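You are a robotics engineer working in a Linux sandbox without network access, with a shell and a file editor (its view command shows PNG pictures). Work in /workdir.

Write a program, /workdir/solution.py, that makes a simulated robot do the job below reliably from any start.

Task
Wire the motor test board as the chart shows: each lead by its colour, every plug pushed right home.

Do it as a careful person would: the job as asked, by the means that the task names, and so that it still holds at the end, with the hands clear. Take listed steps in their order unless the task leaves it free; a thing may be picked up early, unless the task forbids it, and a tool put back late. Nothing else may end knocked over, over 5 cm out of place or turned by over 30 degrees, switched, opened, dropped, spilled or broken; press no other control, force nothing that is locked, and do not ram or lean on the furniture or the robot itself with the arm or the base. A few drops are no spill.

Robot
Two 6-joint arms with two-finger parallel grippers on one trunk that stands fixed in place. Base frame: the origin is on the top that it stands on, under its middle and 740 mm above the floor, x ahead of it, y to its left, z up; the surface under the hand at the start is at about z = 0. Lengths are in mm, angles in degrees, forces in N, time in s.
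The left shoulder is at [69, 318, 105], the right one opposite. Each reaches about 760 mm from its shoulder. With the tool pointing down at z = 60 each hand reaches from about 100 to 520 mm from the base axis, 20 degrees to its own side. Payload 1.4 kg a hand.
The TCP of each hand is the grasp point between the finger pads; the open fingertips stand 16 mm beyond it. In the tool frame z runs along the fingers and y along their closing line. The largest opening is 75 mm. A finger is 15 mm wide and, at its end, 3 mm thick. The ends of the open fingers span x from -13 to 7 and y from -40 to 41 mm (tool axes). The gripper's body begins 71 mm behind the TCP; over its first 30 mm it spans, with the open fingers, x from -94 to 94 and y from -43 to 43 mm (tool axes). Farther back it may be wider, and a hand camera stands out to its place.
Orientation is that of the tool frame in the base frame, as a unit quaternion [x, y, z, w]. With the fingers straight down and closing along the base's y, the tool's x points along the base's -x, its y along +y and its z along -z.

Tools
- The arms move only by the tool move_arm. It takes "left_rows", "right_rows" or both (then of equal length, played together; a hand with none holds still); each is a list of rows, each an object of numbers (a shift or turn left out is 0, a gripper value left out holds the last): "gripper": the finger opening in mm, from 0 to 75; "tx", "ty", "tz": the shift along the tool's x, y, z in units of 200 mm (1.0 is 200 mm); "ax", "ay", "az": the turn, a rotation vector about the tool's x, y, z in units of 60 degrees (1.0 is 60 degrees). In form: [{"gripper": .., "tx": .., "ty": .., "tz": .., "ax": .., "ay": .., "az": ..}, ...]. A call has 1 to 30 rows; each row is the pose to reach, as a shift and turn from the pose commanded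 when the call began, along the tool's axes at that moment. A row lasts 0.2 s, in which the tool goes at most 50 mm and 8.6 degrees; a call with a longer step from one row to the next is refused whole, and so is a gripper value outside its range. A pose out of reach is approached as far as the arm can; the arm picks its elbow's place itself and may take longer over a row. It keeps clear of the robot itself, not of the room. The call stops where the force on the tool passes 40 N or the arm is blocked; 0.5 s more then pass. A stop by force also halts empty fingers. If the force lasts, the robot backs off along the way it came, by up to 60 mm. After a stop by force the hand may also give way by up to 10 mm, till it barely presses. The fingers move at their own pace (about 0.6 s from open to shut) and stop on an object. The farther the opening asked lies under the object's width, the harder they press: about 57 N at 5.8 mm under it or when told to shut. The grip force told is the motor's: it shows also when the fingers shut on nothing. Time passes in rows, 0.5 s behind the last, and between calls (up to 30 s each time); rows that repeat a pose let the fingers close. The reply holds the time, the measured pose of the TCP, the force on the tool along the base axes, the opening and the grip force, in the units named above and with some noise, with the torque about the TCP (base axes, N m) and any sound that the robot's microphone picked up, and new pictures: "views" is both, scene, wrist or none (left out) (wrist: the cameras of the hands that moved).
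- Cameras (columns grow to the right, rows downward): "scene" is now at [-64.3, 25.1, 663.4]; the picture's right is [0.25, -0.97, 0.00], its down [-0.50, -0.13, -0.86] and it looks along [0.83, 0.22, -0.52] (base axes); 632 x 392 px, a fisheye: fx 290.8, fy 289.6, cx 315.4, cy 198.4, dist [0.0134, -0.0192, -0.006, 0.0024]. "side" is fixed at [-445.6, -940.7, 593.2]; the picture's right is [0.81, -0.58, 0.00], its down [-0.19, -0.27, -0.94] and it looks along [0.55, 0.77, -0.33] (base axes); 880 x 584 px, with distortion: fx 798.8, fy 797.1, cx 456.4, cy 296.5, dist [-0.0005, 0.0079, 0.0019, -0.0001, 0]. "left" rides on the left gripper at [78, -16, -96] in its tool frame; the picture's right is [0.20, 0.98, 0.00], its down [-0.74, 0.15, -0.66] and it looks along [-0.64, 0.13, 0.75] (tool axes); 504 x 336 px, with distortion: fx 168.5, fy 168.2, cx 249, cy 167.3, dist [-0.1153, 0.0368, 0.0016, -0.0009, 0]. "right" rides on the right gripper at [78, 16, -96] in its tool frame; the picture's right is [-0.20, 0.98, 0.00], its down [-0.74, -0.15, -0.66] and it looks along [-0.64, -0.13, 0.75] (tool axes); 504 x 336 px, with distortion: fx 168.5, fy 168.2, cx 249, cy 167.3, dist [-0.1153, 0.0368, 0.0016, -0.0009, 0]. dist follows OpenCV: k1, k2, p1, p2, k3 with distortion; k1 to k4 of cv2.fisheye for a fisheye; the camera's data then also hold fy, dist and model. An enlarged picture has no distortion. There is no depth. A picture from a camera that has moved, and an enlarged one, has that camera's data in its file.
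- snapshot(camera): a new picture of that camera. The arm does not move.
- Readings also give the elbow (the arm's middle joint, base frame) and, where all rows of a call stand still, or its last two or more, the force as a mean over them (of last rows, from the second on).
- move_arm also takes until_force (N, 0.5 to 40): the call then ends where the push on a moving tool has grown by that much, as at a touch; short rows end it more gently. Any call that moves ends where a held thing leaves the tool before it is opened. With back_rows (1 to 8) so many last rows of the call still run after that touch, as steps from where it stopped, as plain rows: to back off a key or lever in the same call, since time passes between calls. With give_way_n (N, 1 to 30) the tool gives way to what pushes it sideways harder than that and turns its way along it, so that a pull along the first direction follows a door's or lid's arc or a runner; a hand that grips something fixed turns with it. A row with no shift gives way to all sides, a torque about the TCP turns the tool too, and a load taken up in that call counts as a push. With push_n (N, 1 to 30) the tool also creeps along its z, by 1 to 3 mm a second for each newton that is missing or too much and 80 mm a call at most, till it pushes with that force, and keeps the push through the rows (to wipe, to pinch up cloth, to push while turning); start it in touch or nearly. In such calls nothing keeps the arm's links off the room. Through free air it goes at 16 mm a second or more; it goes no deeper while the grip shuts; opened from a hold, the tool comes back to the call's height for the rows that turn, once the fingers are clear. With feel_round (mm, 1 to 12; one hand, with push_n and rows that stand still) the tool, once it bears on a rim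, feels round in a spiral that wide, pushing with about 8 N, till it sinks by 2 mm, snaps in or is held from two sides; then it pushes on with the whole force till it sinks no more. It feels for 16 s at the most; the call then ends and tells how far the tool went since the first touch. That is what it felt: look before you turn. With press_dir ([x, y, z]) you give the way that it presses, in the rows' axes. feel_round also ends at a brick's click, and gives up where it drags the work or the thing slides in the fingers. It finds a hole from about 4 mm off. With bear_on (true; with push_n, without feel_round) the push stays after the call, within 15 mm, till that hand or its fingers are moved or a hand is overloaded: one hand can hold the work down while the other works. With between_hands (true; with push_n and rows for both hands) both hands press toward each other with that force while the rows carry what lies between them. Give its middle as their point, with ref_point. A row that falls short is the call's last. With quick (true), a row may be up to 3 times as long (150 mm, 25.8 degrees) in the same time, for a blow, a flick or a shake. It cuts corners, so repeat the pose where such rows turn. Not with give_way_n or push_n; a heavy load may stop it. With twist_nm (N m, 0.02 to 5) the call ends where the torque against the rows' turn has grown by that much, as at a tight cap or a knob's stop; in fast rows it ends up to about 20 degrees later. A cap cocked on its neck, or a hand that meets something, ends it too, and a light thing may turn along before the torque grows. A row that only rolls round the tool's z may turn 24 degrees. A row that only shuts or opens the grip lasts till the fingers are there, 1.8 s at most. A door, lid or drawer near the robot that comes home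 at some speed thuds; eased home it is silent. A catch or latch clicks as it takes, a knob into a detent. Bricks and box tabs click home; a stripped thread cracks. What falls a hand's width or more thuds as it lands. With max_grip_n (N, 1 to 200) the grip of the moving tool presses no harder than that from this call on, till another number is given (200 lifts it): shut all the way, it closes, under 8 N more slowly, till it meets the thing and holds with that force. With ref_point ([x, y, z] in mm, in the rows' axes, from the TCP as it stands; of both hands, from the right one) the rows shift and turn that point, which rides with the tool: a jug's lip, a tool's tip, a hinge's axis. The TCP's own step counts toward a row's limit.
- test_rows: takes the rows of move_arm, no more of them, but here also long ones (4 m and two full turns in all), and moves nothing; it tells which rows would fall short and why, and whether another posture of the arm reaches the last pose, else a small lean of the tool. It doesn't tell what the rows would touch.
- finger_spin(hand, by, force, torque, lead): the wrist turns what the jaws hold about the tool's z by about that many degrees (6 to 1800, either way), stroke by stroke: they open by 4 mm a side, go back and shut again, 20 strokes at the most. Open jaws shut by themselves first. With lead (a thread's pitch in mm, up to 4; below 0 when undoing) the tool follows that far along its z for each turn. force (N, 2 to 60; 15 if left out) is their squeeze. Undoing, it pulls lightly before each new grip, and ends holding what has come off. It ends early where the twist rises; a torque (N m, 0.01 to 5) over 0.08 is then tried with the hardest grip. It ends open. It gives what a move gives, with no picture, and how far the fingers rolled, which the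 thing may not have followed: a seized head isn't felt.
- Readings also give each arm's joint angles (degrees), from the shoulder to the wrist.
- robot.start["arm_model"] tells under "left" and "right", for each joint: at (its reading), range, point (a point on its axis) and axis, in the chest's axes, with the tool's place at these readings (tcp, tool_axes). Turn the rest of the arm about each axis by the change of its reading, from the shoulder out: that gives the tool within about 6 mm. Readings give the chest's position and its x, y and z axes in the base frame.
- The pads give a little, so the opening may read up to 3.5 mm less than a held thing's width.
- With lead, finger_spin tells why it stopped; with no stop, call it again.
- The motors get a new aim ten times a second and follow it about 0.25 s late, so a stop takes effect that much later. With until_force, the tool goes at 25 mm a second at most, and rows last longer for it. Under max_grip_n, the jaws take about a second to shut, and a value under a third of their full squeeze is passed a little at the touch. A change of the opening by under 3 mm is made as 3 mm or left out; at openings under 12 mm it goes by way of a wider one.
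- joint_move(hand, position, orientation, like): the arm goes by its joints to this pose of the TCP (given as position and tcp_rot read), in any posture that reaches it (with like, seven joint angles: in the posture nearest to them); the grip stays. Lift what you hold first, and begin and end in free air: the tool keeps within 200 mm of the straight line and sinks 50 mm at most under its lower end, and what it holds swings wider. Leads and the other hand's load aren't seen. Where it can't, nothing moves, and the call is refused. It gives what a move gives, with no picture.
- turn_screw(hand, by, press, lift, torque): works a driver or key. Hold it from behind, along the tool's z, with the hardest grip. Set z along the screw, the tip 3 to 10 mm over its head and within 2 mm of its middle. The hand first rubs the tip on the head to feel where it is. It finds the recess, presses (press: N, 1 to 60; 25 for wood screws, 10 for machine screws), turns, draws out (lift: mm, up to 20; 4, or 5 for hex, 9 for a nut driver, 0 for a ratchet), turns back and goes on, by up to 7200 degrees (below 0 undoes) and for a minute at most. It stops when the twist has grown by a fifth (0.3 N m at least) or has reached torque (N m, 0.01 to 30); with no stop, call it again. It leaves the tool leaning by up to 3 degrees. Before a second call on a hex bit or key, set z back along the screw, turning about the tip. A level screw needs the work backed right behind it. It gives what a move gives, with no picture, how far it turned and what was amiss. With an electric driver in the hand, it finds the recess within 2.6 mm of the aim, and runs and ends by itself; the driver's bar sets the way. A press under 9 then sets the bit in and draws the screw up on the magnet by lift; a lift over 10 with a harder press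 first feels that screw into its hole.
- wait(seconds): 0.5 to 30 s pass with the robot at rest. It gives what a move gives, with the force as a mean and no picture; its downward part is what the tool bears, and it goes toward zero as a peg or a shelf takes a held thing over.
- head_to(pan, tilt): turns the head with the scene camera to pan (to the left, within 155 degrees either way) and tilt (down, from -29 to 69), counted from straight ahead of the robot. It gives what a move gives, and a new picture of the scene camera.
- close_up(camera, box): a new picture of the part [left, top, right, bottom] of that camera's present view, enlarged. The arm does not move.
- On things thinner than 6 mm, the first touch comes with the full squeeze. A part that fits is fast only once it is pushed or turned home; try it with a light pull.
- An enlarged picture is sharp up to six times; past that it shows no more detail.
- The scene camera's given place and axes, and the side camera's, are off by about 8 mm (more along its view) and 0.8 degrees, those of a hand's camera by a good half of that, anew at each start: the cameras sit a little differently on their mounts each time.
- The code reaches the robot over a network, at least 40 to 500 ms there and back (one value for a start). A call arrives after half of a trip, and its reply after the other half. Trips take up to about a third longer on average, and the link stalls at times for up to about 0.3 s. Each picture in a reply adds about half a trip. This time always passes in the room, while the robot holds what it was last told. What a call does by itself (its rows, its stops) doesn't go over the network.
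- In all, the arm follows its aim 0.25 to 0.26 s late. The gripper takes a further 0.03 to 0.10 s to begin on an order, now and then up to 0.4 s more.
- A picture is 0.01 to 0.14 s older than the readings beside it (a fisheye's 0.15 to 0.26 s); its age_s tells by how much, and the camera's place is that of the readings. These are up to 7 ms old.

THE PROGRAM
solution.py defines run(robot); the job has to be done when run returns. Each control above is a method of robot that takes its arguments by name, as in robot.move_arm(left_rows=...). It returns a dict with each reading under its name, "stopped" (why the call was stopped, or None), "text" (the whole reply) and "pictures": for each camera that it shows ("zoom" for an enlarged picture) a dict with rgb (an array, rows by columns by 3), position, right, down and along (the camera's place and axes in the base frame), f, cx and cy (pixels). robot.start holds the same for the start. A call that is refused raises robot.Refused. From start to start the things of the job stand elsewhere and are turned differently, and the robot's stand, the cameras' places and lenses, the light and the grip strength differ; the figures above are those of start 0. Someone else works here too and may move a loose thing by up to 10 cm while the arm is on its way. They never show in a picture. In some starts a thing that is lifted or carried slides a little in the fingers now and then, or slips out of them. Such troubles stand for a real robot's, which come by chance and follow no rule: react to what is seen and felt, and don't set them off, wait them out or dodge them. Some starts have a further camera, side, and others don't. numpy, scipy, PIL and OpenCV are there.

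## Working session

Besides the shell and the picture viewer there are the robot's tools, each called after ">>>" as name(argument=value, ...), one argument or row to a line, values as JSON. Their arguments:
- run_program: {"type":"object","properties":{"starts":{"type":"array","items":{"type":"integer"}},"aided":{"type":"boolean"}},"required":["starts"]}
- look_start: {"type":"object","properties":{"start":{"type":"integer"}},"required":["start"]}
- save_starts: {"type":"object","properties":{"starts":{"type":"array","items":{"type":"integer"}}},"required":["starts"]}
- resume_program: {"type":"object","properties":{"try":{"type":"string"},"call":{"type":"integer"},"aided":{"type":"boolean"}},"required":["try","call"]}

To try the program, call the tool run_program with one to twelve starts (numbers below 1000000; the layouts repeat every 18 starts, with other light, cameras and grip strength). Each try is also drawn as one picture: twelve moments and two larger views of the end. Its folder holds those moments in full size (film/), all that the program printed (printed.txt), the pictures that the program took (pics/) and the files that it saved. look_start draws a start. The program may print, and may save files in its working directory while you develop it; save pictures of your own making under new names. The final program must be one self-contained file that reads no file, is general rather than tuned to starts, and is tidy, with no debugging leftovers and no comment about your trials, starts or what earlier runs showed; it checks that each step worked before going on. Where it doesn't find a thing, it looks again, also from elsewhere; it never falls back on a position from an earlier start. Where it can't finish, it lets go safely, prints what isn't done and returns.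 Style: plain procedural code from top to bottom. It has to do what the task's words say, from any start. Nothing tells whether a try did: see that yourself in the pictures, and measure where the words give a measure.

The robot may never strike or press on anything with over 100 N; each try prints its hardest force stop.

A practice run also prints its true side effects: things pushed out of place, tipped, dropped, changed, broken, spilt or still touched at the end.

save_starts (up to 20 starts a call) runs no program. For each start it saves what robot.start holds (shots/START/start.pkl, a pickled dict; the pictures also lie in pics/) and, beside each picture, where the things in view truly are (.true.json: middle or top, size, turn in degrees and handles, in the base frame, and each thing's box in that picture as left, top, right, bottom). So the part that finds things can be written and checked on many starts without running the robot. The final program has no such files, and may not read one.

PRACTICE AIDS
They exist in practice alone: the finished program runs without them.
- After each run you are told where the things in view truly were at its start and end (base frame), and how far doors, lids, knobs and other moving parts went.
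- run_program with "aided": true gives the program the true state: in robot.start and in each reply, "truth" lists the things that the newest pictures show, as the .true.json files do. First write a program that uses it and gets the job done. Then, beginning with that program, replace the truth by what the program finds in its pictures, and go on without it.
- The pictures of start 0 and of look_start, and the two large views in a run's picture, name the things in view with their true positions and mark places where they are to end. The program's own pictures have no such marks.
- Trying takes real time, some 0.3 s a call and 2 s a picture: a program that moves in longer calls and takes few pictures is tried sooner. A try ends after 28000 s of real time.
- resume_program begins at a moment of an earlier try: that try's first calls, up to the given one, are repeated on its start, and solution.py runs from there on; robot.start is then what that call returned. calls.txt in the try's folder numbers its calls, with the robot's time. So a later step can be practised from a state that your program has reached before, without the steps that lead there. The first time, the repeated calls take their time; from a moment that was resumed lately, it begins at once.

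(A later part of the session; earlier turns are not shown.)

View /workdir/v/a.png

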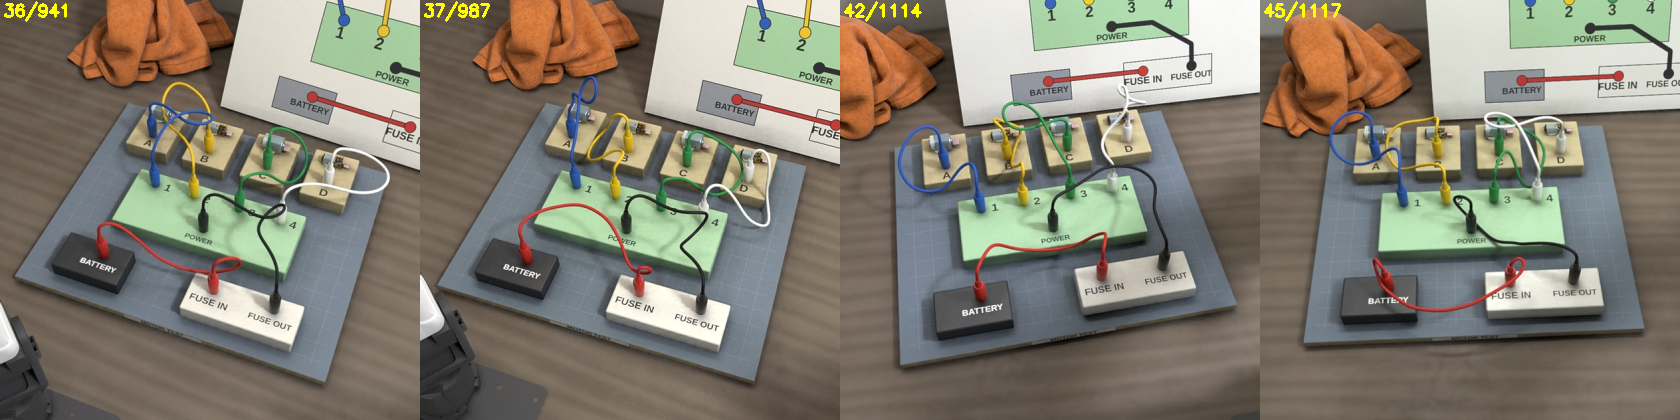

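```bash
cd /workdir && wc -l src/*.py && cat src/p1_head.py src/p2_arm.py
```

```text
  139 src/p1_head.py
  219 src/p2_arm.py
  346 src/p3_cam.py
  488 src/p4_see.py
  514 src/p5_job.py
  247 src/p9_run.py
 1953 total
"""Wire the motor test board as its chart shows.

The robot finds the board, reads the chart and calibrates its arms and cameras
on the sockets. Then, plug by plug, it picks the plug off the table, swings it
upright between the fingers against the side of a block, aims the pin with the
hand's camera and pushes until the plug snaps home.

Lengths are in mm and angles in degrees. A pose is (position, rotation matrix).
A plug is (middle, unit vector toward its pin). All state lives in the dict `job`.
"""
import contextlib
import itertools

import cv2
import numpy as np
from scipy import ndimage
from scipy.optimize import least_squares
from scipy.spatial.transform import Rotation

# The board, in its own frame: origin under POWER, x toward the motors.
SOCKETS = {
    "A": (116, 114), "B": (116, 38), "C": (116, -38), "D": (116, -114),
    "1": (42, 78), "2": (42, 28), "3": (42, -28), "4": (42, -78), "POWER": (0, 0),
    "BATTERY": (-72, 90), "FUSE IN": (-72, -40), "FUSE OUT": (-72, -108),
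}
PATTERN = np.array(list(SOCKETS.values()), float)
TOP = 30.0
# Boxes are (x from, x to, y from, y to, height).
PLATE = (-123, 177, -180, 180, 12)
BLOCKS = [(-25, 59, -104, 104, TOP), (-104, -56, 60, 140, TOP), (-104, -56, -138, -14, TOP)]
MOTORS = [box for y in (114, 38, -38, -114)
          for box in ((90, 166, y - 28, y + 28, TOP), (135, 165, y - 22, y + 20, 50))]
DRIVER_GREEN = np.array([0.83, 1.0, 0.79])
TABLE_WARMTH = 0.26  # log(red / blue) of the table's wood
# The chart draws the board to scale; these are its sheet's corners in that drawing.
SHEET = np.array([[213, 210], [213, -210], [-126, -210], [-126, 210]], float)

# A plug's outline: distance from its middle toward the pin, and radius there.
PLUG_ALONG = np.array([-22.5, -13.5, -13.4, -11.0, 13.5, 13.6, 22.5])
PLUG_RADIUS = np.array([2.5, 3.5, 4.5, 5.9, 5.9, 2.75, 2.75])
PIN_END, SHOULDER, HEEL, BODY_RADIUS, PIN_RADIUS = 22.5, 13.5, -11.0, 5.9, 2.75
SWING_ARM = PIN_END - PIN_RADIUS - HEEL
HANG_OUT, HANG_DOWN = 55.0, 215.0  # where a lead's other end hangs from the hand that holds one plug
CARRY_HEIGHT = 330.0
SLACK_LEAD = 195.0  # up to this distance between its plugs, a lead does not pull
HUES = {"red": 2, "yellow": 47, "green": 135, "blue": 222}
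# How far a plug's hue may be off, and the saturations from which it begins to count and counts fully.
TINTS = {"red": (16, 0.4, 0.57), "yellow": (17, 0.56, 0.67), "green": (35, 0.3, 0.47), "blue": (25, 0.38, 0.55)}

# The arms.
HANDS = ("left", "right")
ARM_BASE = {"left": np.array([60.0, 300, 105]), "right": np.array([60.0, -300, 105])}
MIRROR = {"left": -1, "right": 1}
SHOULDER_OUT, UPPER_ARM, FOREARM, WRIST, ELBOW_BEND = 20.0, 264.0, 252.25, 74.0, 13.76
WRIST_TO_TCP = np.array([44.0, 0, 166.3])
JOINT_MIN = np.array([-148.0, -88, 37, -88, 2, -118])
JOINT_MAX = np.array([173.0, 118, 175, 88, 178, 118])
JOINT_STEP = np.array([5.0, 5, 6, 7, 7, 7])
STIFFNESS = np.radians([80, 80, 80, 12, 12, 12])  # N m per degree
FRICTION = np.array([0.25, 0.65, 0.7, 0.6, 0.5, 0.35])  # degrees that a joint trails its command
MOST_LOAD = np.array([2.0, 1.5, 2, 10, 6, 6])  # degrees that a joint may be left behind while the tool is led on
SAG = np.array([0, 0.07, 0.07, 0.5, 1.0, 0])  # degrees per N m that the readings miss
LINK_MASS = np.array([1.47, 0.98, 0.47, 0.4, 0.7])
NEAREST = 205.0  # a raised hand keeps this far from its arm's base
STANCES = ((50, 215), (-35, 380), (10, 400))  # where a hand waits: degrees to its own side, and reach
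UP = np.array([0.0, 0, 1])
PAD = np.array([0.0, 0, 10])  # where the fingers press on a plug's heel, in the tool's frame
LIGHT_GRIP = 1.5  # N; lets a plug swing between the pads
HELD_ANGLE = 20.0  # held at this angle to the fingers, a plug points about straight away from the wrist


class Trouble(Exception):
    """A step did not work; the text says how."""


# ---------------------------------------------------------------- geometry

def unit(v):
    v = np.asarray(v, float)
    return v / np.maximum(np.linalg.norm(v, axis=-1, keepdims=True), 1e-9)


def length(v):
    return np.linalg.norm(v, axis=-1)


def turn(vector):
    """Rotation matrix of a rotation vector in degrees."""
    return cv2.Rodrigues(np.radians(np.asarray(vector, float)))[0]


def turn_between(first, second):
    """Rotation vector, in the first frame's axes, that takes it to the second."""
    return np.degrees(cv2.Rodrigues(first.T @ second)[0].ravel())


def heading(v):
    return np.degrees(np.arctan2(v[1], v[0]))


def direction(azimuth, elevation=0.0):
    a, e = np.broadcast_arrays(np.radians(azimuth), np.radians(elevation))
    return np.stack([np.cos(a) * np.cos(e), np.sin(a) * np.cos(e), np.sin(e)], -1)


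def wrap(angle):
    return (angle + 180) % 360 - 180


def at_height(points, z):
    xy = np.asarray(points, float)[..., :2]
    return np.concatenate([xy, np.full_like(xy[..., :1], z)], -1)


def circle(count):
    return direction(np.arange(count) * 360 / count)[:, :2]


def ramp(value, zero, one):
    return np.clip((value - zero) / (one - zero), 0, 1)


def tool_rotation(azimuth, tilt):
    """Fingers down, swung by tilt toward azimuth; the camera is on the opposite side."""
    return turn([0, 0, azimuth]) @ turn([0, 180 - tilt, 0])


def from_board(board, points):
    return np.asarray(points, float) @ turn([0, 0, board[2]]).T + at_height(board, 0)


def to_board(board, points):
    return (np.asarray(points, float) - at_height(board, 0)) @ turn([0, 0, board[2]])


def socket_place(board, name):
    return from_board(board, at_height(SOCKETS[name], TOP))


# ---------------------------------------------------------------- arm model

def chain(hand, joints):
    """Each joint's axis and a point on it, and the tool's pose."""
    mirror = MIRROR[hand]
    swing = turn([0, 0, mirror * joints[0]])
    pitches = np.cumsum(joints[1:4]) - [0, ELBOW_BEND, 0]
    points = [ARM_BASE[hand], ARM_BASE[hand] + SHOULDER_OUT * swing[:, 0]]
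    for link, pitch in zip((UPPER_ARM, FOREARM, WRIST), np.radians(pitches)):
        points.append(points[-1] + link * (np.sin(pitch) * swing[:, 0] + np.cos(pitch) * UP))
    wrist = swing @ turn([0, pitches[2], 0])
    tool = wrist @ turn([mirror * (joints[4] - 90), 0, 0]) @ turn([0, 0, mirror * joints[5]])
    axes = [mirror * UP, *[swing[:, 1]] * 3, mirror * wrist[:, 0], mirror * tool[:, 2]]
    return np.array(axes), np.array(points + points[-1:]), (points[-1] + tool @ WRIST_TO_TCP, tool)


def pose_of(hand, joints):
    return chain(hand, joints)[2]


def joints_of(hand, pose):
    """Inverse of pose_of; beyond the arm's reach the elbow comes out straight."""
    mirror = MIRROR[hand]
    wrist = pose[0] - pose[1] @ WRIST_TO_TCP - ARM_BASE[hand]
    tool = turn([0, 0, -heading(wrist)]) @ pose[1]
    pitch = np.arctan2(tool[0, 2], tool[2, 2]) % (2 * np.pi)
    out = np.hypot(wrist[0], wrist[1]) - SHOULDER_OUT - WRIST * np.sin(pitch)
    rise = wrist[2] - WRIST * np.cos(pitch)
    cosine = (out ** 2 + rise ** 2 - UPPER_ARM ** 2 - FOREARM ** 2) / (2 * UPPER_ARM * FOREARM)
    elbow = np.arccos(min(1.0, max(-1.0, cosine)))
    shoulder = np.arctan2(out, rise) - np.arctan2(FOREARM * np.sin(elbow), UPPER_ARM + FOREARM * np.cos(elbow))
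    joints = [mirror * np.arctan2(wrist[1], wrist[0]), shoulder, elbow, pitch - shoulder - elbow,
              mirror * np.arctan2(-tool[1, 2], np.hypot(tool[1, 0], tool[1, 1])),
              mirror * np.arctan2(tool[1, 0], tool[1, 1])]
    return np.degrees(joints) + [0, 0, ELBOW_BEND, -ELBOW_BEND, 90, 0]


def levers(hand, joints, point):
    """How far a point that rides with the tool moves per radian of each joint (6 by 3)."""
    axes, pivots, _ = chain(hand, joints)
    return np.cross(axes, point - pivots)


def droop(hand, joints):
    """How far the arm's weight bends each joint beyond its reading."""
    axes, pivots, (_, tool) = chain(hand, joints)
    centres = np.vstack([(pivots[1:5] + pivots[2:6]) / 2, pivots[5] + tool @ [10, 0, 80]])
    moments = np.array([LINK_MASS[max(j - 1, 0):] @ (centres[max(j - 1, 0):] - pivots[j]) for j in range(6)])
    return SAG * 9.81e-3 * (axes[:, 1] * moments[:, 0] - axes[:, 0] * moments[:, 1])


def read_pose(job, hand):
    reply = job["reply"]
    return np.array(reply[hand + "_position"], float), Rotation.from_quat(reply[hand + "_tcp_rot"]).as_matrix()


def read_joints(job, hand):
    return joints_of(hand, read_pose(job, hand))


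def true_pose(job, hand, joints=None):
    """Where the tool really is when the motors stand at these angles (default: now)."""
    joints = read_joints(job, hand) if joints is None else joints
    position, rotation = pose_of(hand, joints + job["offset"][hand] + droop(hand, joints))
    return position + job["shift"][hand], rotation


def motor_angles(job, hand, pose):
    joints = joints_of(hand, (pose[0] - job["shift"][hand], pose[1]))
    return joints - job["offset"][hand] - droop(hand, joints)


def reach_of(hand, place):
    return length((place - ARM_BASE[hand])[:2])


def other_hand(hand):
    return HANDS[hand == "left"]


def slack(job, hand, pose):
    """Degrees left to the nearest joint limit at a pose; below 0 it is out of reach."""
    joints = joints_of(hand, (pose[0] - job["shift"][hand], pose[1]))
    motors = joints - job["offset"][hand]
    return min((motors - JOINT_MIN).min(), (JOINT_MAX - motors).min(), joints[2] - JOINT_MIN[2])


# ---------------------------------------------------------------- moving

def call(job, control, **arguments):
    """Use a control of the robot, and keep count of the plugs that are heard to snap in and to pop out."""
    try:
        reply = getattr(job["robot"], control)(**arguments)
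    except job["robot"].Refused as refusal:
        raise Trouble(f"{control} was refused: {refusal}") from None
    if "left_position" in reply:
        job["reply"] = reply
    for line in reply["text"].splitlines():
        if line.startswith("heard"):
            job["snapped"] += line.count("snap") - line.count("pop")
    return reply


def anchor(job, hand):
    """Command the arm by its joints to stay where it is; afterwards the command is known exactly."""
    joints = job["command"][hand] = read_joints(job, hand)
    position, rotation = pose_of(hand, joints)
    with contextlib.suppress(Trouble):
        call(job, "joint_move", hand=hand, position=position.tolist(),
             orientation=Rotation.from_matrix(rotation).as_quat().tolist(), like=np.insert(joints, 2, 0).tolist())


def settle(job, hand):
    """Let the arm come to rest in free air and see that it stands where it was told to."""
    call(job, "wait", seconds=0.5)
    if (np.abs(job["command"][hand] - read_joints(job, hand)) > 1.5 * FRICTION + 0.5).any():
        anchor(job, hand)


def drive(job, hand, aims, step=40.0, grip=None, **options):
    """Command a list of motor angles in turn, in rows of at most step mm."""
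    path = [job["command"][hand]]
    for aim in aims:
        aim = np.clip(aim, JOINT_MIN - [0, 0, 5, 0, 0, 0], JOINT_MAX)
        for count in itertools.count(1):
            between = np.linspace(path[-1], aim, count + 1)
            poses = [pose_of(hand, joints) for joints in between]
            if all(length(b[0] - a[0]) <= step and length(turn_between(a[1], b[1])) <= 8.3
                   for a, b in zip(poses, poses[1:])):
                break
        path += list(between[1:])
    for first in range(1, len(path), 30):
        origin, axes = pose_of(hand, path[first - 1])
        rows = []
        for joints in path[first:first + 30]:
            position, rotation = pose_of(hand, joints)
            values = np.r_[(position - origin) @ axes / 200, turn_between(axes, rotation) / 60]
            rows.append(dict(zip(("tx", "ty", "tz", "ax", "ay", "az"), values.tolist())))
            job["command"][hand] = joints
        if grip is not None:
            rows[0]["gripper"] = float(grip)
        reply = call(job, "move_arm", **{hand + "_rows": rows}, **options)
        if reply["stopped"]:
            anchor(job, hand)
            raise Trouble(reply["stopped"])


def move(job, hand, poses, **options):
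    """Take the real tool through poses, leading each joint by what its friction holds back."""
    last, aims = read_joints(job, hand), []
    for pose in poses:
        joints = motor_angles(job, hand, pose)
        aims.append(joints + FRICTION * np.clip((joints - last) / 0.15, -1, 1))
        last = joints
    drive(job, hand, aims, **options)
    if np.abs(job["command"][hand] - read_joints(job, hand)).max() > 12:
        anchor(job, hand)
        raise Trouble("the arm does not follow")


def line(start, end, step=25.0):
    """Poses along the straight way from one pose (left out) to another."""
    spin = turn_between(start[1], end[1])
    count = int(max(length(end[0] - start[0]) / step, length(spin) / 7)) + 1
    return [(start[0] + part * (end[0] - start[0]), start[1] @ turn(part * spin))
            for part in np.arange(1, count + 1) / count]


def slide(job, hand, pose, step=25.0, **options):
    move(job, hand, line(true_pose(job, hand), pose, step), **options)


def press_on(job, hand, pose):
    """Step toward a pose against a resistance, keeping up the load that each joint bears already."""
    joints, aim = read_joints(job, hand), motor_angles(job, hand, pose)
    lead = job["command"][hand] - joints
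    load = np.clip(lead - np.clip(lead, -FRICTION, FRICTION), -MOST_LOAD, MOST_LOAD)
    drive(job, hand, [aim + load + FRICTION * np.clip((aim - joints) / 0.15, -1, 1)], step=12)


def tool_point(pose, point):
    return pose[0] + pose[1] @ point


def pushing(hand, joints, point, force):
    """The command that makes a point of the tool push with a force while the motors stand at these angles."""
    return joints + levers(hand, joints, tool_point(pose_of(hand, joints), point)) @ force / 1000 / STIFFNESS


def come_down(job, hand, point, target, tolerance, beyond):
    """Aim a point of the tool at a target with the wrist, then lower it there from the shoulder."""
    for tries_left in range(7, -1, -1):
        joints, command = read_joints(job, hand), job["command"][hand].copy()
        arms = np.radians(levers(hand, joints, tool_point(pose_of(hand, joints), point))[[1, 3, 4]])
        change = np.linalg.solve(arms.T, target - tool_point(true_pose(job, hand), point))
        misses = np.abs(change[1:]) * length(arms[1:])
        if misses.max() < tolerance or not tries_left:
            break
        for joint, angle, miss in zip((3, 4), change[1:], misses):
            if miss >= tolerance:
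                lead = max(FRICTION[joint], np.sign(angle) * (command[joint] - joints[joint]))
                command[joint] = joints[joint] + np.clip(angle + np.sign(angle) * lead, -5, 5)
        drive(job, hand, [command])
    joints[1] += change[0] + FRICTION[1] + min(beyond / length(arms[0]), beyond / 5)
    drive(job, hand, [joints], step=8)


def relax(job, hand):
    drive(job, hand, [read_joints(job, hand)])


def set_grip(job, hand, opening, force=200):
    drive(job, hand, [job["command"][hand]], grip=opening, max_grip_n=force)


def opening(job, hand):
    return job["reply"][hand + "_opening"]
```

```bash
cd /workdir && cat src/p5_job.py | head -420
```

```text
# ---------------------------------------------------------------- picking

def grasp_pose(job, plug, tilt, roll=0, twist=0, along=HEEL):
    """The tool's pose with its pads on a loose plug and its tips as low as the plug's underside."""
    azimuth = heading(plug[1]) + 180 + twist
    rotation = turn(roll * direction(azimuth)) @ tool_rotation(azimuth, tilt)
    grip = plug[0] + along * plug[1]
    corners = grip + (list(itertools.product((-3, 5), (-4, 4), (16,))) - PAD) @ rotation.T
    floor = np.clip(ground(job, corners).max(), grip[2] - BODY_RADIUS, grip[2] - 3)
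    return grip - rotation @ PAD + (floor - corners[:, 2].min()) * UP, rotation


def as_held(pose, plug):
    """A plug in the tool's frame, once the fingers have shut on it at a pose."""
    way = unit(plug[1] @ pose[1] * [1, 0, 1])
    return (plug[0] + HEEL * plug[1] - pose[0]) @ pose[1] * [1, 0, 1] - HEEL * way, way


def backed_off(pose, distance):
    return pose[0] + distance * unit(UP - pose[1][:, 2]), pose[1]


def can_stand(job, hand, pose, gap):
    """Whether the tool can come down to a pose."""
    above = backed_off(pose, 45)
    # A tool that leans to one side lands on its lower finger and sinks as it shuts.
    landed = (pose[0] + (gap / 2 - 2) * abs(pose[1][2, 1]) * UP, pose[1])
    return (slack(job, hand, pose) > 3 and slack(job, hand, above) > 1
            and clear(job, hand, landed, gap, 10) and clear(job, hand, above, gap + 12, 10))


def grasp_choices(job, hand, plug):
    """(cost, pose, room between the fingers) of the grasps within reach.

    From a cost of 200 on, a grasp is only good for moving the plug.
    """
    lying = hinge(plug)[2] < ground(job, hinge(plug)) + 11
    for tilt, roll, twist in itertools.product(range(-25, 46, 7), (0, 9, -9, 18, -18, 28, -28), range(0, 360, 15)):
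        first = grasp_pose(job, plug, tilt, roll, twist)
        skew = np.degrees(np.arcsin(min(abs(plug[1] @ first[1][:, 1]), 1)))
        if skew > 46 or slack(job, hand, first) < 2:
            continue
        awkward = roll ** 2 / (3 if lying else 12) + 1.5 * skew
        awkward += sum(180 if length(turn_between(first[1], rotation)) < 20 else 110
                       for place, rotation in job["failed grasps"] if length(plug[0] - place) < 12)
        held = as_held(first, plug)
        costs = [(200 + abs(tilt) + abs(along) + 3 * max(HEEL - along, 0),
                  grasp_pose(job, plug, tilt, roll, twist, along)) for along in (-7, 4, 12, -18, -27)]
        if 10 < held_angle(held) < 100 and skew < 31 and swings_safely(held):
            costs.append((0.8 * abs(tilt + 11) + 0.4 * (held_angle(held) - 80), first))
        for (cost, pose), (gap, risk) in itertools.product(costs, ((28, 0), (22, 20), (16, 100), (9, 250))):
            yield awkward + cost + risk, pose, gap


def plan_grasp(job, hand, plug, like=None):
    """The best of a hand's grasp choices that has room; rather one that is like a given pose."""
    def rank(choice):
        return choice[0] + (length(turn_between(like[1], choice[1][1])) if like else 0)

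    for cost, pose, gap in sorted(grasp_choices(job, hand, plug), key=rank):
        if can_stand(job, hand, pose, gap):
            return cost, pose, gap
    return np.inf, None, None


def holds_plug(job, hand):
    return 7.5 < opening(job, hand) < 12


def holds_lead(job, hand, widest=12):
    return 0.45 < opening(job, hand) < widest


def pick(job, hand, colour, plug):
    """Take up a loose plug; returns the plug in the tool's frame."""
    _, pose, gap = plan_grasp(job, hand, plug)
    for _ in range(4):
        if pose is None:
            raise Trouble("the plug is out of reach")
        planned = pose
        found = look_closely(job, hand, colour, backed_off(pose, 45), plug[0], 55)
        if not found:
            job["mistaken"].append(plug[0])
            raise Trouble("the plug is not where it seemed to be")
        plug, _ = min(found, key=lambda other: length(other[0][0] - plug[0]) - 150 * other[1])
        _, pose, gap = plan_grasp(job, hand, plug, planned)
        if pose and length(pose[0] - planned[0]) < 20 and length(turn_between(pose[1], planned[1])) < 22:
            break
    else:
        raise Trouble("the plug does not show clearly")
    # Beside another plug the fingers open so little that one of them wedges in between.
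    crowded = sum(length(other[0] - tool_point(pose, PAD)) < 26 for other, _ in found) > 1
    slide(job, hand, (pose[0] + 22 * UP, pose[1]), 15, grip=16 if crowded else np.clip(gap - 2, 18, 24))
    come_down(job, hand, PAD, tool_point(pose, PAD), 1.3, 4)
    # A finger that has landed on something may get past it with the jaws nearly shut.
    if tool_point(true_pose(job, hand), PAD)[2] > tool_point(pose, PAD)[2] + 1.6 and not crowded:
        relax(job, hand)
        set_grip(job, hand, 14)
        come_down(job, hand, PAD, tool_point(pose, PAD), 2.5, 4)
    if tool_point(true_pose(job, hand), PAD)[2] < tool_point(pose, PAD)[2] + 11:
        set_grip(job, hand, 0)
    if not holds_lead(job, hand):
        job["failed grasps"].append((plug[0], pose[1]))
        raise Trouble("the fingers did not close on the plug alone")
    job["held"] = as_held(true_pose(job, hand), plug)
    position, rotation = backed_off(pose, 45)
    for name in filled_sockets(job, colour):
        job["tether"] = socket_place(job["board"], name) + 45 * UP
        position = position + 0.08 * at_height(job["tether"] - position, 0)
    slide(job, hand, (position, rotation), 15)
    return job["held"]


def let_go(job, hand):
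    """Open the fingers a little and draw them off."""
    relax(job, hand)
    set_grip(job, hand, 26)
    job["tether"] = None
    slide(job, hand, backed_off(true_pose(job, hand), 55), 15)


# ---------------------------------------------------------------- standing a plug up

def held_angle(held):
    return np.degrees(np.arctan2(held[1][0], held[1][2]))


def hinge(held):
    """The point that a held plug turns about between the pads."""
    return held[0] + HEEL * held[1]


def held_at(point, angle):
    way = turn([0, angle, 0]) @ UP
    return point - HEEL * way, way


def look_at_held(job, hand, held):
    """An enlarged picture of the held plug's front end, as a view in the tool's frame."""
    pose = true_pose(job, hand)
    return in_frame(look_from_hand(job, hand, ball(tool_point(pose, held[0] + SHOULDER * held[1]), 20)), pose)


def held_image(view, colour, held):
    """The three colours of a close picture of a held plug, and its tint."""
    light, body = cv2.GaussianBlur(np.log(view["rgb"] + 15), (0, 0), 1.2), tint(view, colour, held[0])[..., 0]
    if colour == "black":  # a pin in the shade is as neutral as the body, but not as dark
        body *= ramp(light[..., 1] - np.percentile(light[..., 1], 2), 0.65, 0.35)
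    return np.dstack([light, body])


def front_score(view, image, middles, ways):
    """How well the edges and the tint in an image fit the shoulders and pins of plugs."""
    rays = unit(middles + SHOULDER * ways - view["place"])
    sides = unit(np.cross(ways, rays))[:, None]
    forward = np.cross(rays[:, None], sides)
    away = (ways * rays).sum(-1)[:, None, None]
    squash = np.abs(away) + 0.02
    # A probe lies on a circle round the plug: (along the plug, radius, angle from straight ahead).
    probes = [(SHOULDER - 0.1, BODY_RADIUS - 0.1, angle) for angle in (12, 34, 46, 58)]
    probes += [(11, BODY_RADIUS, 90), (19.5, PIN_RADIUS, 90), (20.7, PIN_RADIUS, 90)]
    probes += [(PIN_END, 1.75, angle) for angle in (5, 18, 32, 45)]
    along, radius, angle = np.array([(a, r, side * b) for a, r, b in probes for side in (-1, 1)]).T[..., None]
    sine, cosine = np.sin(np.radians(angle)), np.cos(np.radians(angle))
    points = middles[:, None] + along * ways[:, None] + radius * (sine * sides + squash * cosine * forward)
    # A pin that points toward the camera hides the middle of the shoulder and shows its own foot.
    points[:, :2] += np.minimum(away, 0) * 8.2 * forward
    normals = 0.2 * unit(squash * sine * sides + cosine * forward)
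    steps = sample(image, to_pixel(view, points - normals)) - sample(image, to_pixel(view, points + normals))
    edges = length(steps[..., :3])
    inside, outside = (sample(image, to_pixel(view, (points + out * normals)[:, :10]))[..., 3] for out in (-3, 3))
    return (edges / (edges + 0.4)).mean(1) + (inside - outside) @ np.r_[0.05, 0.05, [0.015] * 8]


def fit_held(views, colour, held, slide_spread, angle_spread):
    """The held plug as the pictures show it, given what was expected and how surely; and how clear it is."""
    images = [held_image(view, colour, held) for view in views]

    def plugs(changes):
        along, across, aside, angle = changes.T[..., None]
        ways = direction(0, 90 - held_angle(held) - angle[:, 0])
        return hinge(held) + (along - HEEL) * ways + across * np.cross([0, 1, 0], ways) + aside * [0, 1, 0], ways

    def score(changes):
        middles, ways = plugs(changes)
        fits = np.mean([front_score(view, image, middles, ways) for view, image in zip(views, images)], 0)
        off_the_pads = np.maximum(hinge((middles, ways)) - [5, 2, 14], 0).sum(1)
        return fits - 0.02 * off_the_pads - 0.015 * np.log1p((changes / [slide_spread, 1, 1, angle_spread]) ** 2).sum(1)

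    angles = np.arange(-9, 112, 3) - held_angle(held)
    grid = np.array(list(itertools.product(np.arange(-16, 16, 0.35), (0,), np.arange(-3, 4) * 0.55, angles)))
    fits = [best_of(score, start, [0.3, 0.5, 0.2, 1.2], 6, 120) for start in grid[score(grid).argsort()[-8:]]]
    best, clearness = max(fits, key=lambda fit: fit[1])
    middles, ways = plugs(best[None])
    return (middles[0], ways[0]), clearness


def swing_pose(held, wall, part):
    """The tool's pose when part (0 to 1) of the swing against a wall is done."""
    spot, normal = wall
    first_tilt = max(HELD_ANGLE, held_angle(held) - 55)
    rotation = tool_rotation(heading(normal), first_tilt + min(part, 1) * (HELD_ANGLE - first_tilt))
    lean = (held_angle(held) - first_tilt) * (1 - part)
    heel = spot + PIN_RADIUS * normal + SWING_ARM * direction(heading(normal), 90 - lean) - lean / 25 * UP
    return heel - rotation @ hinge(held), rotation


def swing(job, hand, held, wall, beyond):
    """Hold the plug lightly and draw its pin against a wall until the plug stands upright."""
    def out(pose):
        return (tool_point(pose, hinge(held)) - wall[0]) @ wall[1] - PIN_RADIUS

    position, rotation = swing_pose(held, wall, 0)
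    start = (position + 6.5 * wall[1], rotation)
    travel(job, hand, (start[0] + 18 * UP, rotation))
    come_down(job, hand, PAD, tool_point(start, PAD), 1.8, 0)
    set_grip(job, hand, 0, LIGHT_GRIP)
    if opening(job, hand) > 12:
        raise Trouble("a cable is pinched together with the plug")
    if opening(job, hand) < 10.9:
        set_grip(job, hand, 0, 1)
    parts = np.linspace(1, 0, 21)
    outs = [out(swing_pose(held, wall, part)) for part in parts]
    for _ in range(13):
        # A plug that wedges the pads apart gives way all at once, so its swing ends early and in short steps.
        left, jerky = out(true_pose(job, hand)), opening(job, hand) > 11.3
        if left < 2.5 + 4 * jerky - beyond:
            break
        ahead = max(left - (3 if jerky and left < 16 else 7), -2 - beyond)
        position, rotation = pose = swing_pose(held, wall, min(np.interp(left, outs, parts) + 0.08, 1))
        press_on(job, hand, (position + (ahead - out(pose)) * wall[1], rotation))
    set_grip(job, hand, 0)
    slide(job, hand, (true_pose(job, hand)[0] + 6 * wall[1] + 24 * UP, rotation), 12)


def firmly_held(job, hand, held):
    x, _, z = hinge(held)
    return holds_plug(job, hand) and -12 < x < 4.5 and -1 < z < 14.5 and -5 < held_angle(held) < 106


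def swings_safely(held):
    """Whether a plug's hinge keeps clear of the pads' edges, above all of the sloping one that it creeps toward."""
    x, _, z = hinge(held)
    return z < 13.7 and z - x < 15.5


def see_held(job, hand, colour, expected):
    """The held plug and the views that show it; in doubt, the hand shows it against other backgrounds too."""
    views = []
    for looks_left in range(2, -1, -1):
        views.append(look_at_held(job, hand, expected))
        held, clearness = fit_held(views, colour, expected, 3, 8)
        if not looks_left or clearness > 0.5 and (len(views) > 1 or length(pin_end(held) - pin_end(expected)) < 7):
            break
        position, rotation = true_pose(job, hand)
        travel(job, hand, true_pose(job, hand, raised(job, hand, (position, rotation), position[2] + 22)))
    job["held"] = held
    if clearness < 0.27 or not firmly_held(job, hand, held):
        raise Trouble("the plug has slipped in the fingers")
    return held, views


def find_wall(job, hand, held, near):
    """A spot on a block's side, near a place, where a hand can swing its plug: (spot, normal)."""
    sides = []
    for x0, x1, y0, y1, _ in BLOCKS:
        sides += [((x, y), azimuth) for x, azimuth in ((x0, 180), (x1, 0)) for y in np.arange(y0 + 14, y1 - 13, 12)]
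        sides += [((x, y), azimuth) for y, azimuth in ((y0, -90), (y1, 90)) for x in np.arange(x0 + 14, x1 - 13, 10)]
    walls = [(from_board(job["board"], at_height(place, TOP - 9)), direction(azimuth + job["board"][2]))
             for place, azimuth in sides]
    for wall in sorted(walls, key=lambda wall: length(wall[0] - near)):
        cable = wall[0] + np.array([[28], [44], [60]]) * wall[1] + 49 * UP
        if ground(job, cable[0]) < TOP and room_around(job, cable).min() > 14 and all(
                can_stand(job, hand, swing_pose(held, wall, part), 24) for part in (0, 0.5, 1)):
            return wall
    return None


def stand_up(job, hand, held, colour, target):
    """Bring the held plug in line with the fingers; returns it and the views that show it so.

    This is done on the way from the lead's other end to the target socket, so that a loose end stays where it was laid.
    """
    socket, expected, filled = socket_place(job["board"], target), held, filled_sockets(job, colour)
    ends = [socket_place(job["board"], name) for name in filled] or job["last seen"][colour]
    near = socket + (0.5 if filled else 0.4) * (ends[0] - socket)
    wall = find_wall(job, hand, held, near)
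    rotation = swing_pose(held, wall, 0)[1]
    travel(job, hand, (at_height(wall[0], TOP + 16) - rotation @ pin_end(held), rotation), None if filled else 90)
    track_board(job)
    for swings in range(4):
        held, views = see_held(job, hand, colour, expected)
        if held_angle(held) < HELD_ANGLE + 12 + 3 * swings and way_in(job, hand, held, target) is not None:
            return held, views
        wall = find_wall(job, hand, held, near)
        if wall is None or swings == 3 or held_angle(held) < HELD_ANGLE + 4 or not swings_safely(held):
            break
        swing(job, hand, held, wall, 2.5 * swings)
        expected = held_at(hinge(held), HELD_ANGLE + 4)
    raise Trouble("the plug cannot be stood up")


# ---------------------------------------------------------------- plugging in

def pin_end(plug):
    return plug[0] + PIN_END * plug[1]


def upright_pose(held, azimuth, place):
    """The tool's pose that holds the plug upright with the end of its pin at a place."""
    rotation = tool_rotation(azimuth, held_angle(held))
    return place - rotation @ pin_end(held), rotation


def way_in(job, hand, held, name):
    """An azimuth at which a hand can push its plug into a socket, or None."""
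    socket = socket_place(job["board"], name)
    outward = np.clip(heading(socket - ARM_BASE[hand]), -60, 60)
    job = dict(job, seated=set(job["seated"]) - {name})
    for azimuth in outward + np.array([0, 20, -20, 40, -40, 60, -60, 80, -80]):
        if can_stand(job, hand, upright_pose(held, azimuth, socket - 9 * UP), 26):
            return azimuth
    return None


def takers(job, name):
    """The hands that can push a plug into a socket, rather those that have reach to spare and have not failed."""
    for angles in ((12, 28), (18, 28), (25,)):
        hands = [hand for hand in HANDS
                 if all(way_in(job, hand, held_at(PAD, angle), name) is not None for angle in angles)]
        if hands:
            break
    hands = [hand for hand in hands if hand != job["failed hands"].get(name)] or hands
    return sorted(hands, key=lambda hand: reach_of(hand, socket_place(job["board"], name)))


def sunk(job, hand, held):
    """How far the pin's end is below the sockets' tops."""
    return TOP - tool_point(true_pose(job, hand), pin_end(held))[2]


def touch_and_look(job, hand, held, colour, views, socket, azimuth, side):
    """Rest the pin beside a socket; returns the held plug and the socket's place as they show there."""
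    for offset in (10.5 * side, -10.5 * side):
        beside = socket + 2 * direction(azimuth) + offset * direction(azimuth + 90)
        travel(job, hand, upright_pose(held, azimuth, beside + 12 * UP))
        come_down(job, hand, pin_end(held), beside, 2, 7)
        relax(job, hand)
        close = look_at_held(job, hand, held)
        plug, _ = fit_held([close, *views], colour, held, 2, 3)
        pose = true_pose(job, hand)
        ray = unit(pin_end(plug) - close["place"])
        depth_error = sunk(job, hand, plug) / (pose[1] @ ray)[2]
        if -9.5 < depth_error < 15 and firmly_held(job, hand, plug):
            seen, clearness = socket_near(out_of_frame(close, pose), socket)
            return (plug[0] + depth_error * ray, plug[1]), seen if clearness > 0.3 else socket
    raise Trouble("the pin does not come to rest beside its socket")


def push_home(job, hand, held, azimuth, place):
    """Push down ever harder on a pin that rests at a place, and again once it snaps in; returns whether it is home."""
    def push(force):
        with contextlib.suppress(Trouble):
            drive(job, hand, [pushing(hand, home, pin_end(held), -force * UP)], step=10 if force > 5 else 15)

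    before = job["snapped"]
    home = motor_angles(job, hand, upright_pose(held, azimuth, place - 9 * UP))
    for force in (8, 17, 22, 26, 29):
        push(force)
        if job["snapped"] > before or sunk(job, hand, held) < 3:
            break
    if job["snapped"] > before:
        if force > 20:  # easing off frees a pin that has gone in askew
            push(3)
        push(min(max(force, 22), 26))
    push(3)
    relax(job, hand)
    return job["snapped"] > before and sunk(job, hand, held) > 5


def plug_in(job, hand, held, colour, views, name):
    """Set the pin on a socket, and around it if it does not drop in there, and push the plug home."""
    azimuth, drift = way_in(job, hand, held, name), np.zeros(3)
    around = level_grid((-4, -4), (4.1, 4.1), 0.5, 0).reshape(-1, 3)
    for side in (1, -1, 1):
        plug, socket = touch_and_look(job, hand, held, colour, views, socket_place(job["board"], name), azimuth,
                                      side * (np.sign(azimuth) or 1))
        chances = np.exp(-length(around) ** 2 / 5)
        for _ in range(5):
            aim = socket + around[((length(around[:, None] - around) < 1.6) @ chances).argmax()]
            slide(job, hand, upright_pose(plug, azimuth, aim - drift + 7 * UP), 12)
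            come_down(job, hand, pin_end(plug), aim - drift, 0.7, 8)
            landed = at_height(tool_point(true_pose(job, hand), pin_end(plug)), TOP)
            if sunk(job, hand, plug) > 0.5 and push_home(job, hand, plug, azimuth, landed):
                return
            chances *= ramp(length(socket + around - landed), 0.5, 2) + 0.1
            drift = np.clip(drift + 0.5 * at_height(landed - aim, 0), -3, 3)
    job["failed hands"][name] = hand
    raise Trouble(f"the plug does not go into socket {name}")


def pull_out(job, hand, name):
    """Take a plug out of its socket again; returns the plug in the tool's frame."""
    socket, azimuth = socket_place(job["board"], name), way_in(job, hand, held_at(PAD, 25), name)
    if azimuth is None:
        raise Trouble(f"socket {name} is out of reach")
    held = job["held"] = held_at(PAD - [2, 0, 5], 25)
    position, rotation = pose = upright_pose(held, azimuth, socket - 8.5 * UP)
    travel(job, hand, (position + 14 * UP - 28 * direction(azimuth), rotation), grip=30)
    slide(job, hand, (position + 8 * UP, rotation), 10)
    come_down(job, hand, PAD, tool_point(pose, PAD), 1.3, 0)
    set_grip(job, hand, 0)
    if not holds_plug(job, hand):
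        raise Trouble(f"the fingers did not close on the plug in socket {name}")
    joints, before = read_joints(job, hand), job["snapped"]
    for force in (7, 11, 14, 17, 20, 24):
        drive(job, hand, [pushing(hand, joints, pin_end(held), force * UP)], step=10)
        if job["snapped"] < before or sunk(job, hand, held) < -8:
            del job["seated"][name]
            slide(job, hand, (position + 40 * UP, rotation), 15)
```

```bash
cd /workdir && cat src/p5_job.py | tail -n +421
```

```text
            return held
    let_go(job, hand)
    raise Trouble(f"the plug does not come out of socket {name}")


# ---------------------------------------------------------------- laying plugs down

def flat_room(job, plug, step=1):
    """How much empty ground, level within a step, lies all round a plug, up to 50 mm."""
    radii = np.arange(5, 55, 5)
    points = plug[0] + radii[:, None, None] * at_height(circle(16), 0)
    level = np.abs(ground(job, points) + BODY_RADIUS - plug[0][2]) < step
    return 5 * np.cumprod((level & (room_around(job, points + 30 * UP) > 14)).all(1)).sum()


def lying_at(job, place, azimuth):
    return at_height(place, ground(job, place) + BODY_RADIUS), direction(azimuth)


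def handiness(job, hand, plug):
    """A quick guess at the cost of a hand's grasp on a plug that comes to lie about like this."""
    for tilt in (-25, -15, -5, 5):
        poses = [backed_off(grasp_pose(job, plug, tilt, 0, twist), 45) for twist in (-12, 12)]
        if all(slack(job, hand, pose) > 4 for pose in poses) and clear(job, hand, grasp_pose(job, plug, tilt), 22, 25):
            return tilt + 25
    return 200


def spots_near(job, name):
    """Ways for a plug to lie while the other end of its lead is in a socket."""
    socket = socket_place(job["board"], name)
    spots = [lying_at(job, socket + distance * direction(azimuth), azimuth)
             for distance in (165, 150, 180, 135, 195) for azimuth in range(0, 360, 8)]
    return [spot for spot in spots if spot[0][0] > 130 and spot[0][2] < TOP and flat_room(job, spot) >= 20]


def hanging_pose(job, hand, place, height):
    """A pose of the tool at that height from which the lead's other plug hangs over a place."""
    outward = at_height(place - ARM_BASE[hand], 0)
    reach = max(length(outward) - HANG_OUT, NEAREST)
    rotation = tool_rotation(heading(outward), 30 + 28 * ramp(reach, 390, 540))
    return true_pose(job, hand, raised(job, hand, (at_height(ARM_BASE[hand], 0) + reach * unit(outward), rotation), height))


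def trail(job, hand, colour, socket, next_hands):
    """The direction from a socket in which a lead's loose plug is easy to take, wherever it comes to rest."""
    def cost(azimuth):
        spots = [lying_at(job, socket + distance * direction(azimuth), azimuth) for distance in (120, 150, 180, 215)]
        cramped = reach_of(hand, spots[-1][0]) < NEAREST + 15
        awkward = min(sum(handiness(job, each, spot) for spot in spots[:3]) for each in next_hands or HANDS)
        roomy = sum((spot[0][2] < TOP) * np.sqrt(flat_room(job, spot, 13)) for spot in spots)
        tangled = sum(among_leads(job, colour, spot[0]) for spot in spots)
        tried = sum(length(spots[1][0] - place) < 50 for place in job["trails"].get(colour, []))
        doubled_back = max(-direction(azimuth) @ unit(at_height(socket - ARM_BASE[hand], 0)), 0)
        return 300 * cramped + awkward - 20 * roomy + 150 * tangled + 250 * tried + 200 * doubled_back

    return direction(min(range(0, 360, 6), key=cost))


def lay_other_plug(job, hand, colour, sockets):
    """Lift the whole lead, set its hanging plug down and trail it toward the first socket."""
    socket = socket_place(job["board"], sockets[0])
    way = trail(job, hand, colour, socket, takers(job, sockets[1]))
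    job["trails"].setdefault(colour, []).append(socket + 150 * way)
    job["last seen"][colour] = [socket + 150 * way]
    travel(job, hand, hanging_pose(job, hand, socket + 225 * way, CARRY_HEIGHT), CARRY_HEIGHT, HANG_DOWN)
    if not holds_plug(job, hand):
        raise Trouble("the plug has slipped out of the fingers")
    move(job, hand, [hanging_pose(job, hand, socket + distance * way, HANG_DOWN - down)
                     for distance, down in ((225, -50), (225, 0), (195, 35), (155, 75), (110, 110))], step=22)


def put_down(job, hand, held, colour, taker):
    """Lay the held plug down where the taker can get a good grasp on it."""
    tethers = filled_sockets(job, colour)
    places = [(x, y, 0) for x in range(-100, 101, 50) for y in (-215, 215, -260, 260, -320, 320)] + [(-190, 0, 0)]
    spots = spots_near(job, tethers[0]) if tethers else [
        lying_at(job, place, azimuth) for place in from_board(job["board"], places) for azimuth in range(0, 360, 30)]
    forward, here = np.sign(held[1][0]), true_pose(job, hand)[0]
    tilt = np.clip(held_angle(held) - 90 * forward, -25, 35)
    for spot in sorted(spots, key=lambda spot: (handiness(job, taker, spot) - 2 * flat_room(job, spot)
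                                                + 0.05 * length(spot[0] - here))):
        for lean in (0, 12, -12, 24):
            position, rotation = grasp_pose(job, spot, tilt + lean, 0, 90 - 90 * forward)
            lowest = tool_point((position, rotation), pin_end(held))[2]
            pose = (position + max(3, spot[0][2] - lowest) * UP, rotation)
            if can_stand(job, hand, pose, 26):
                travel(job, hand, pose)
                let_go(job, hand)
                job["last seen"][colour] = [spot[0]]
                return
    raise Trouble("there is nowhere to put the plug down")
```

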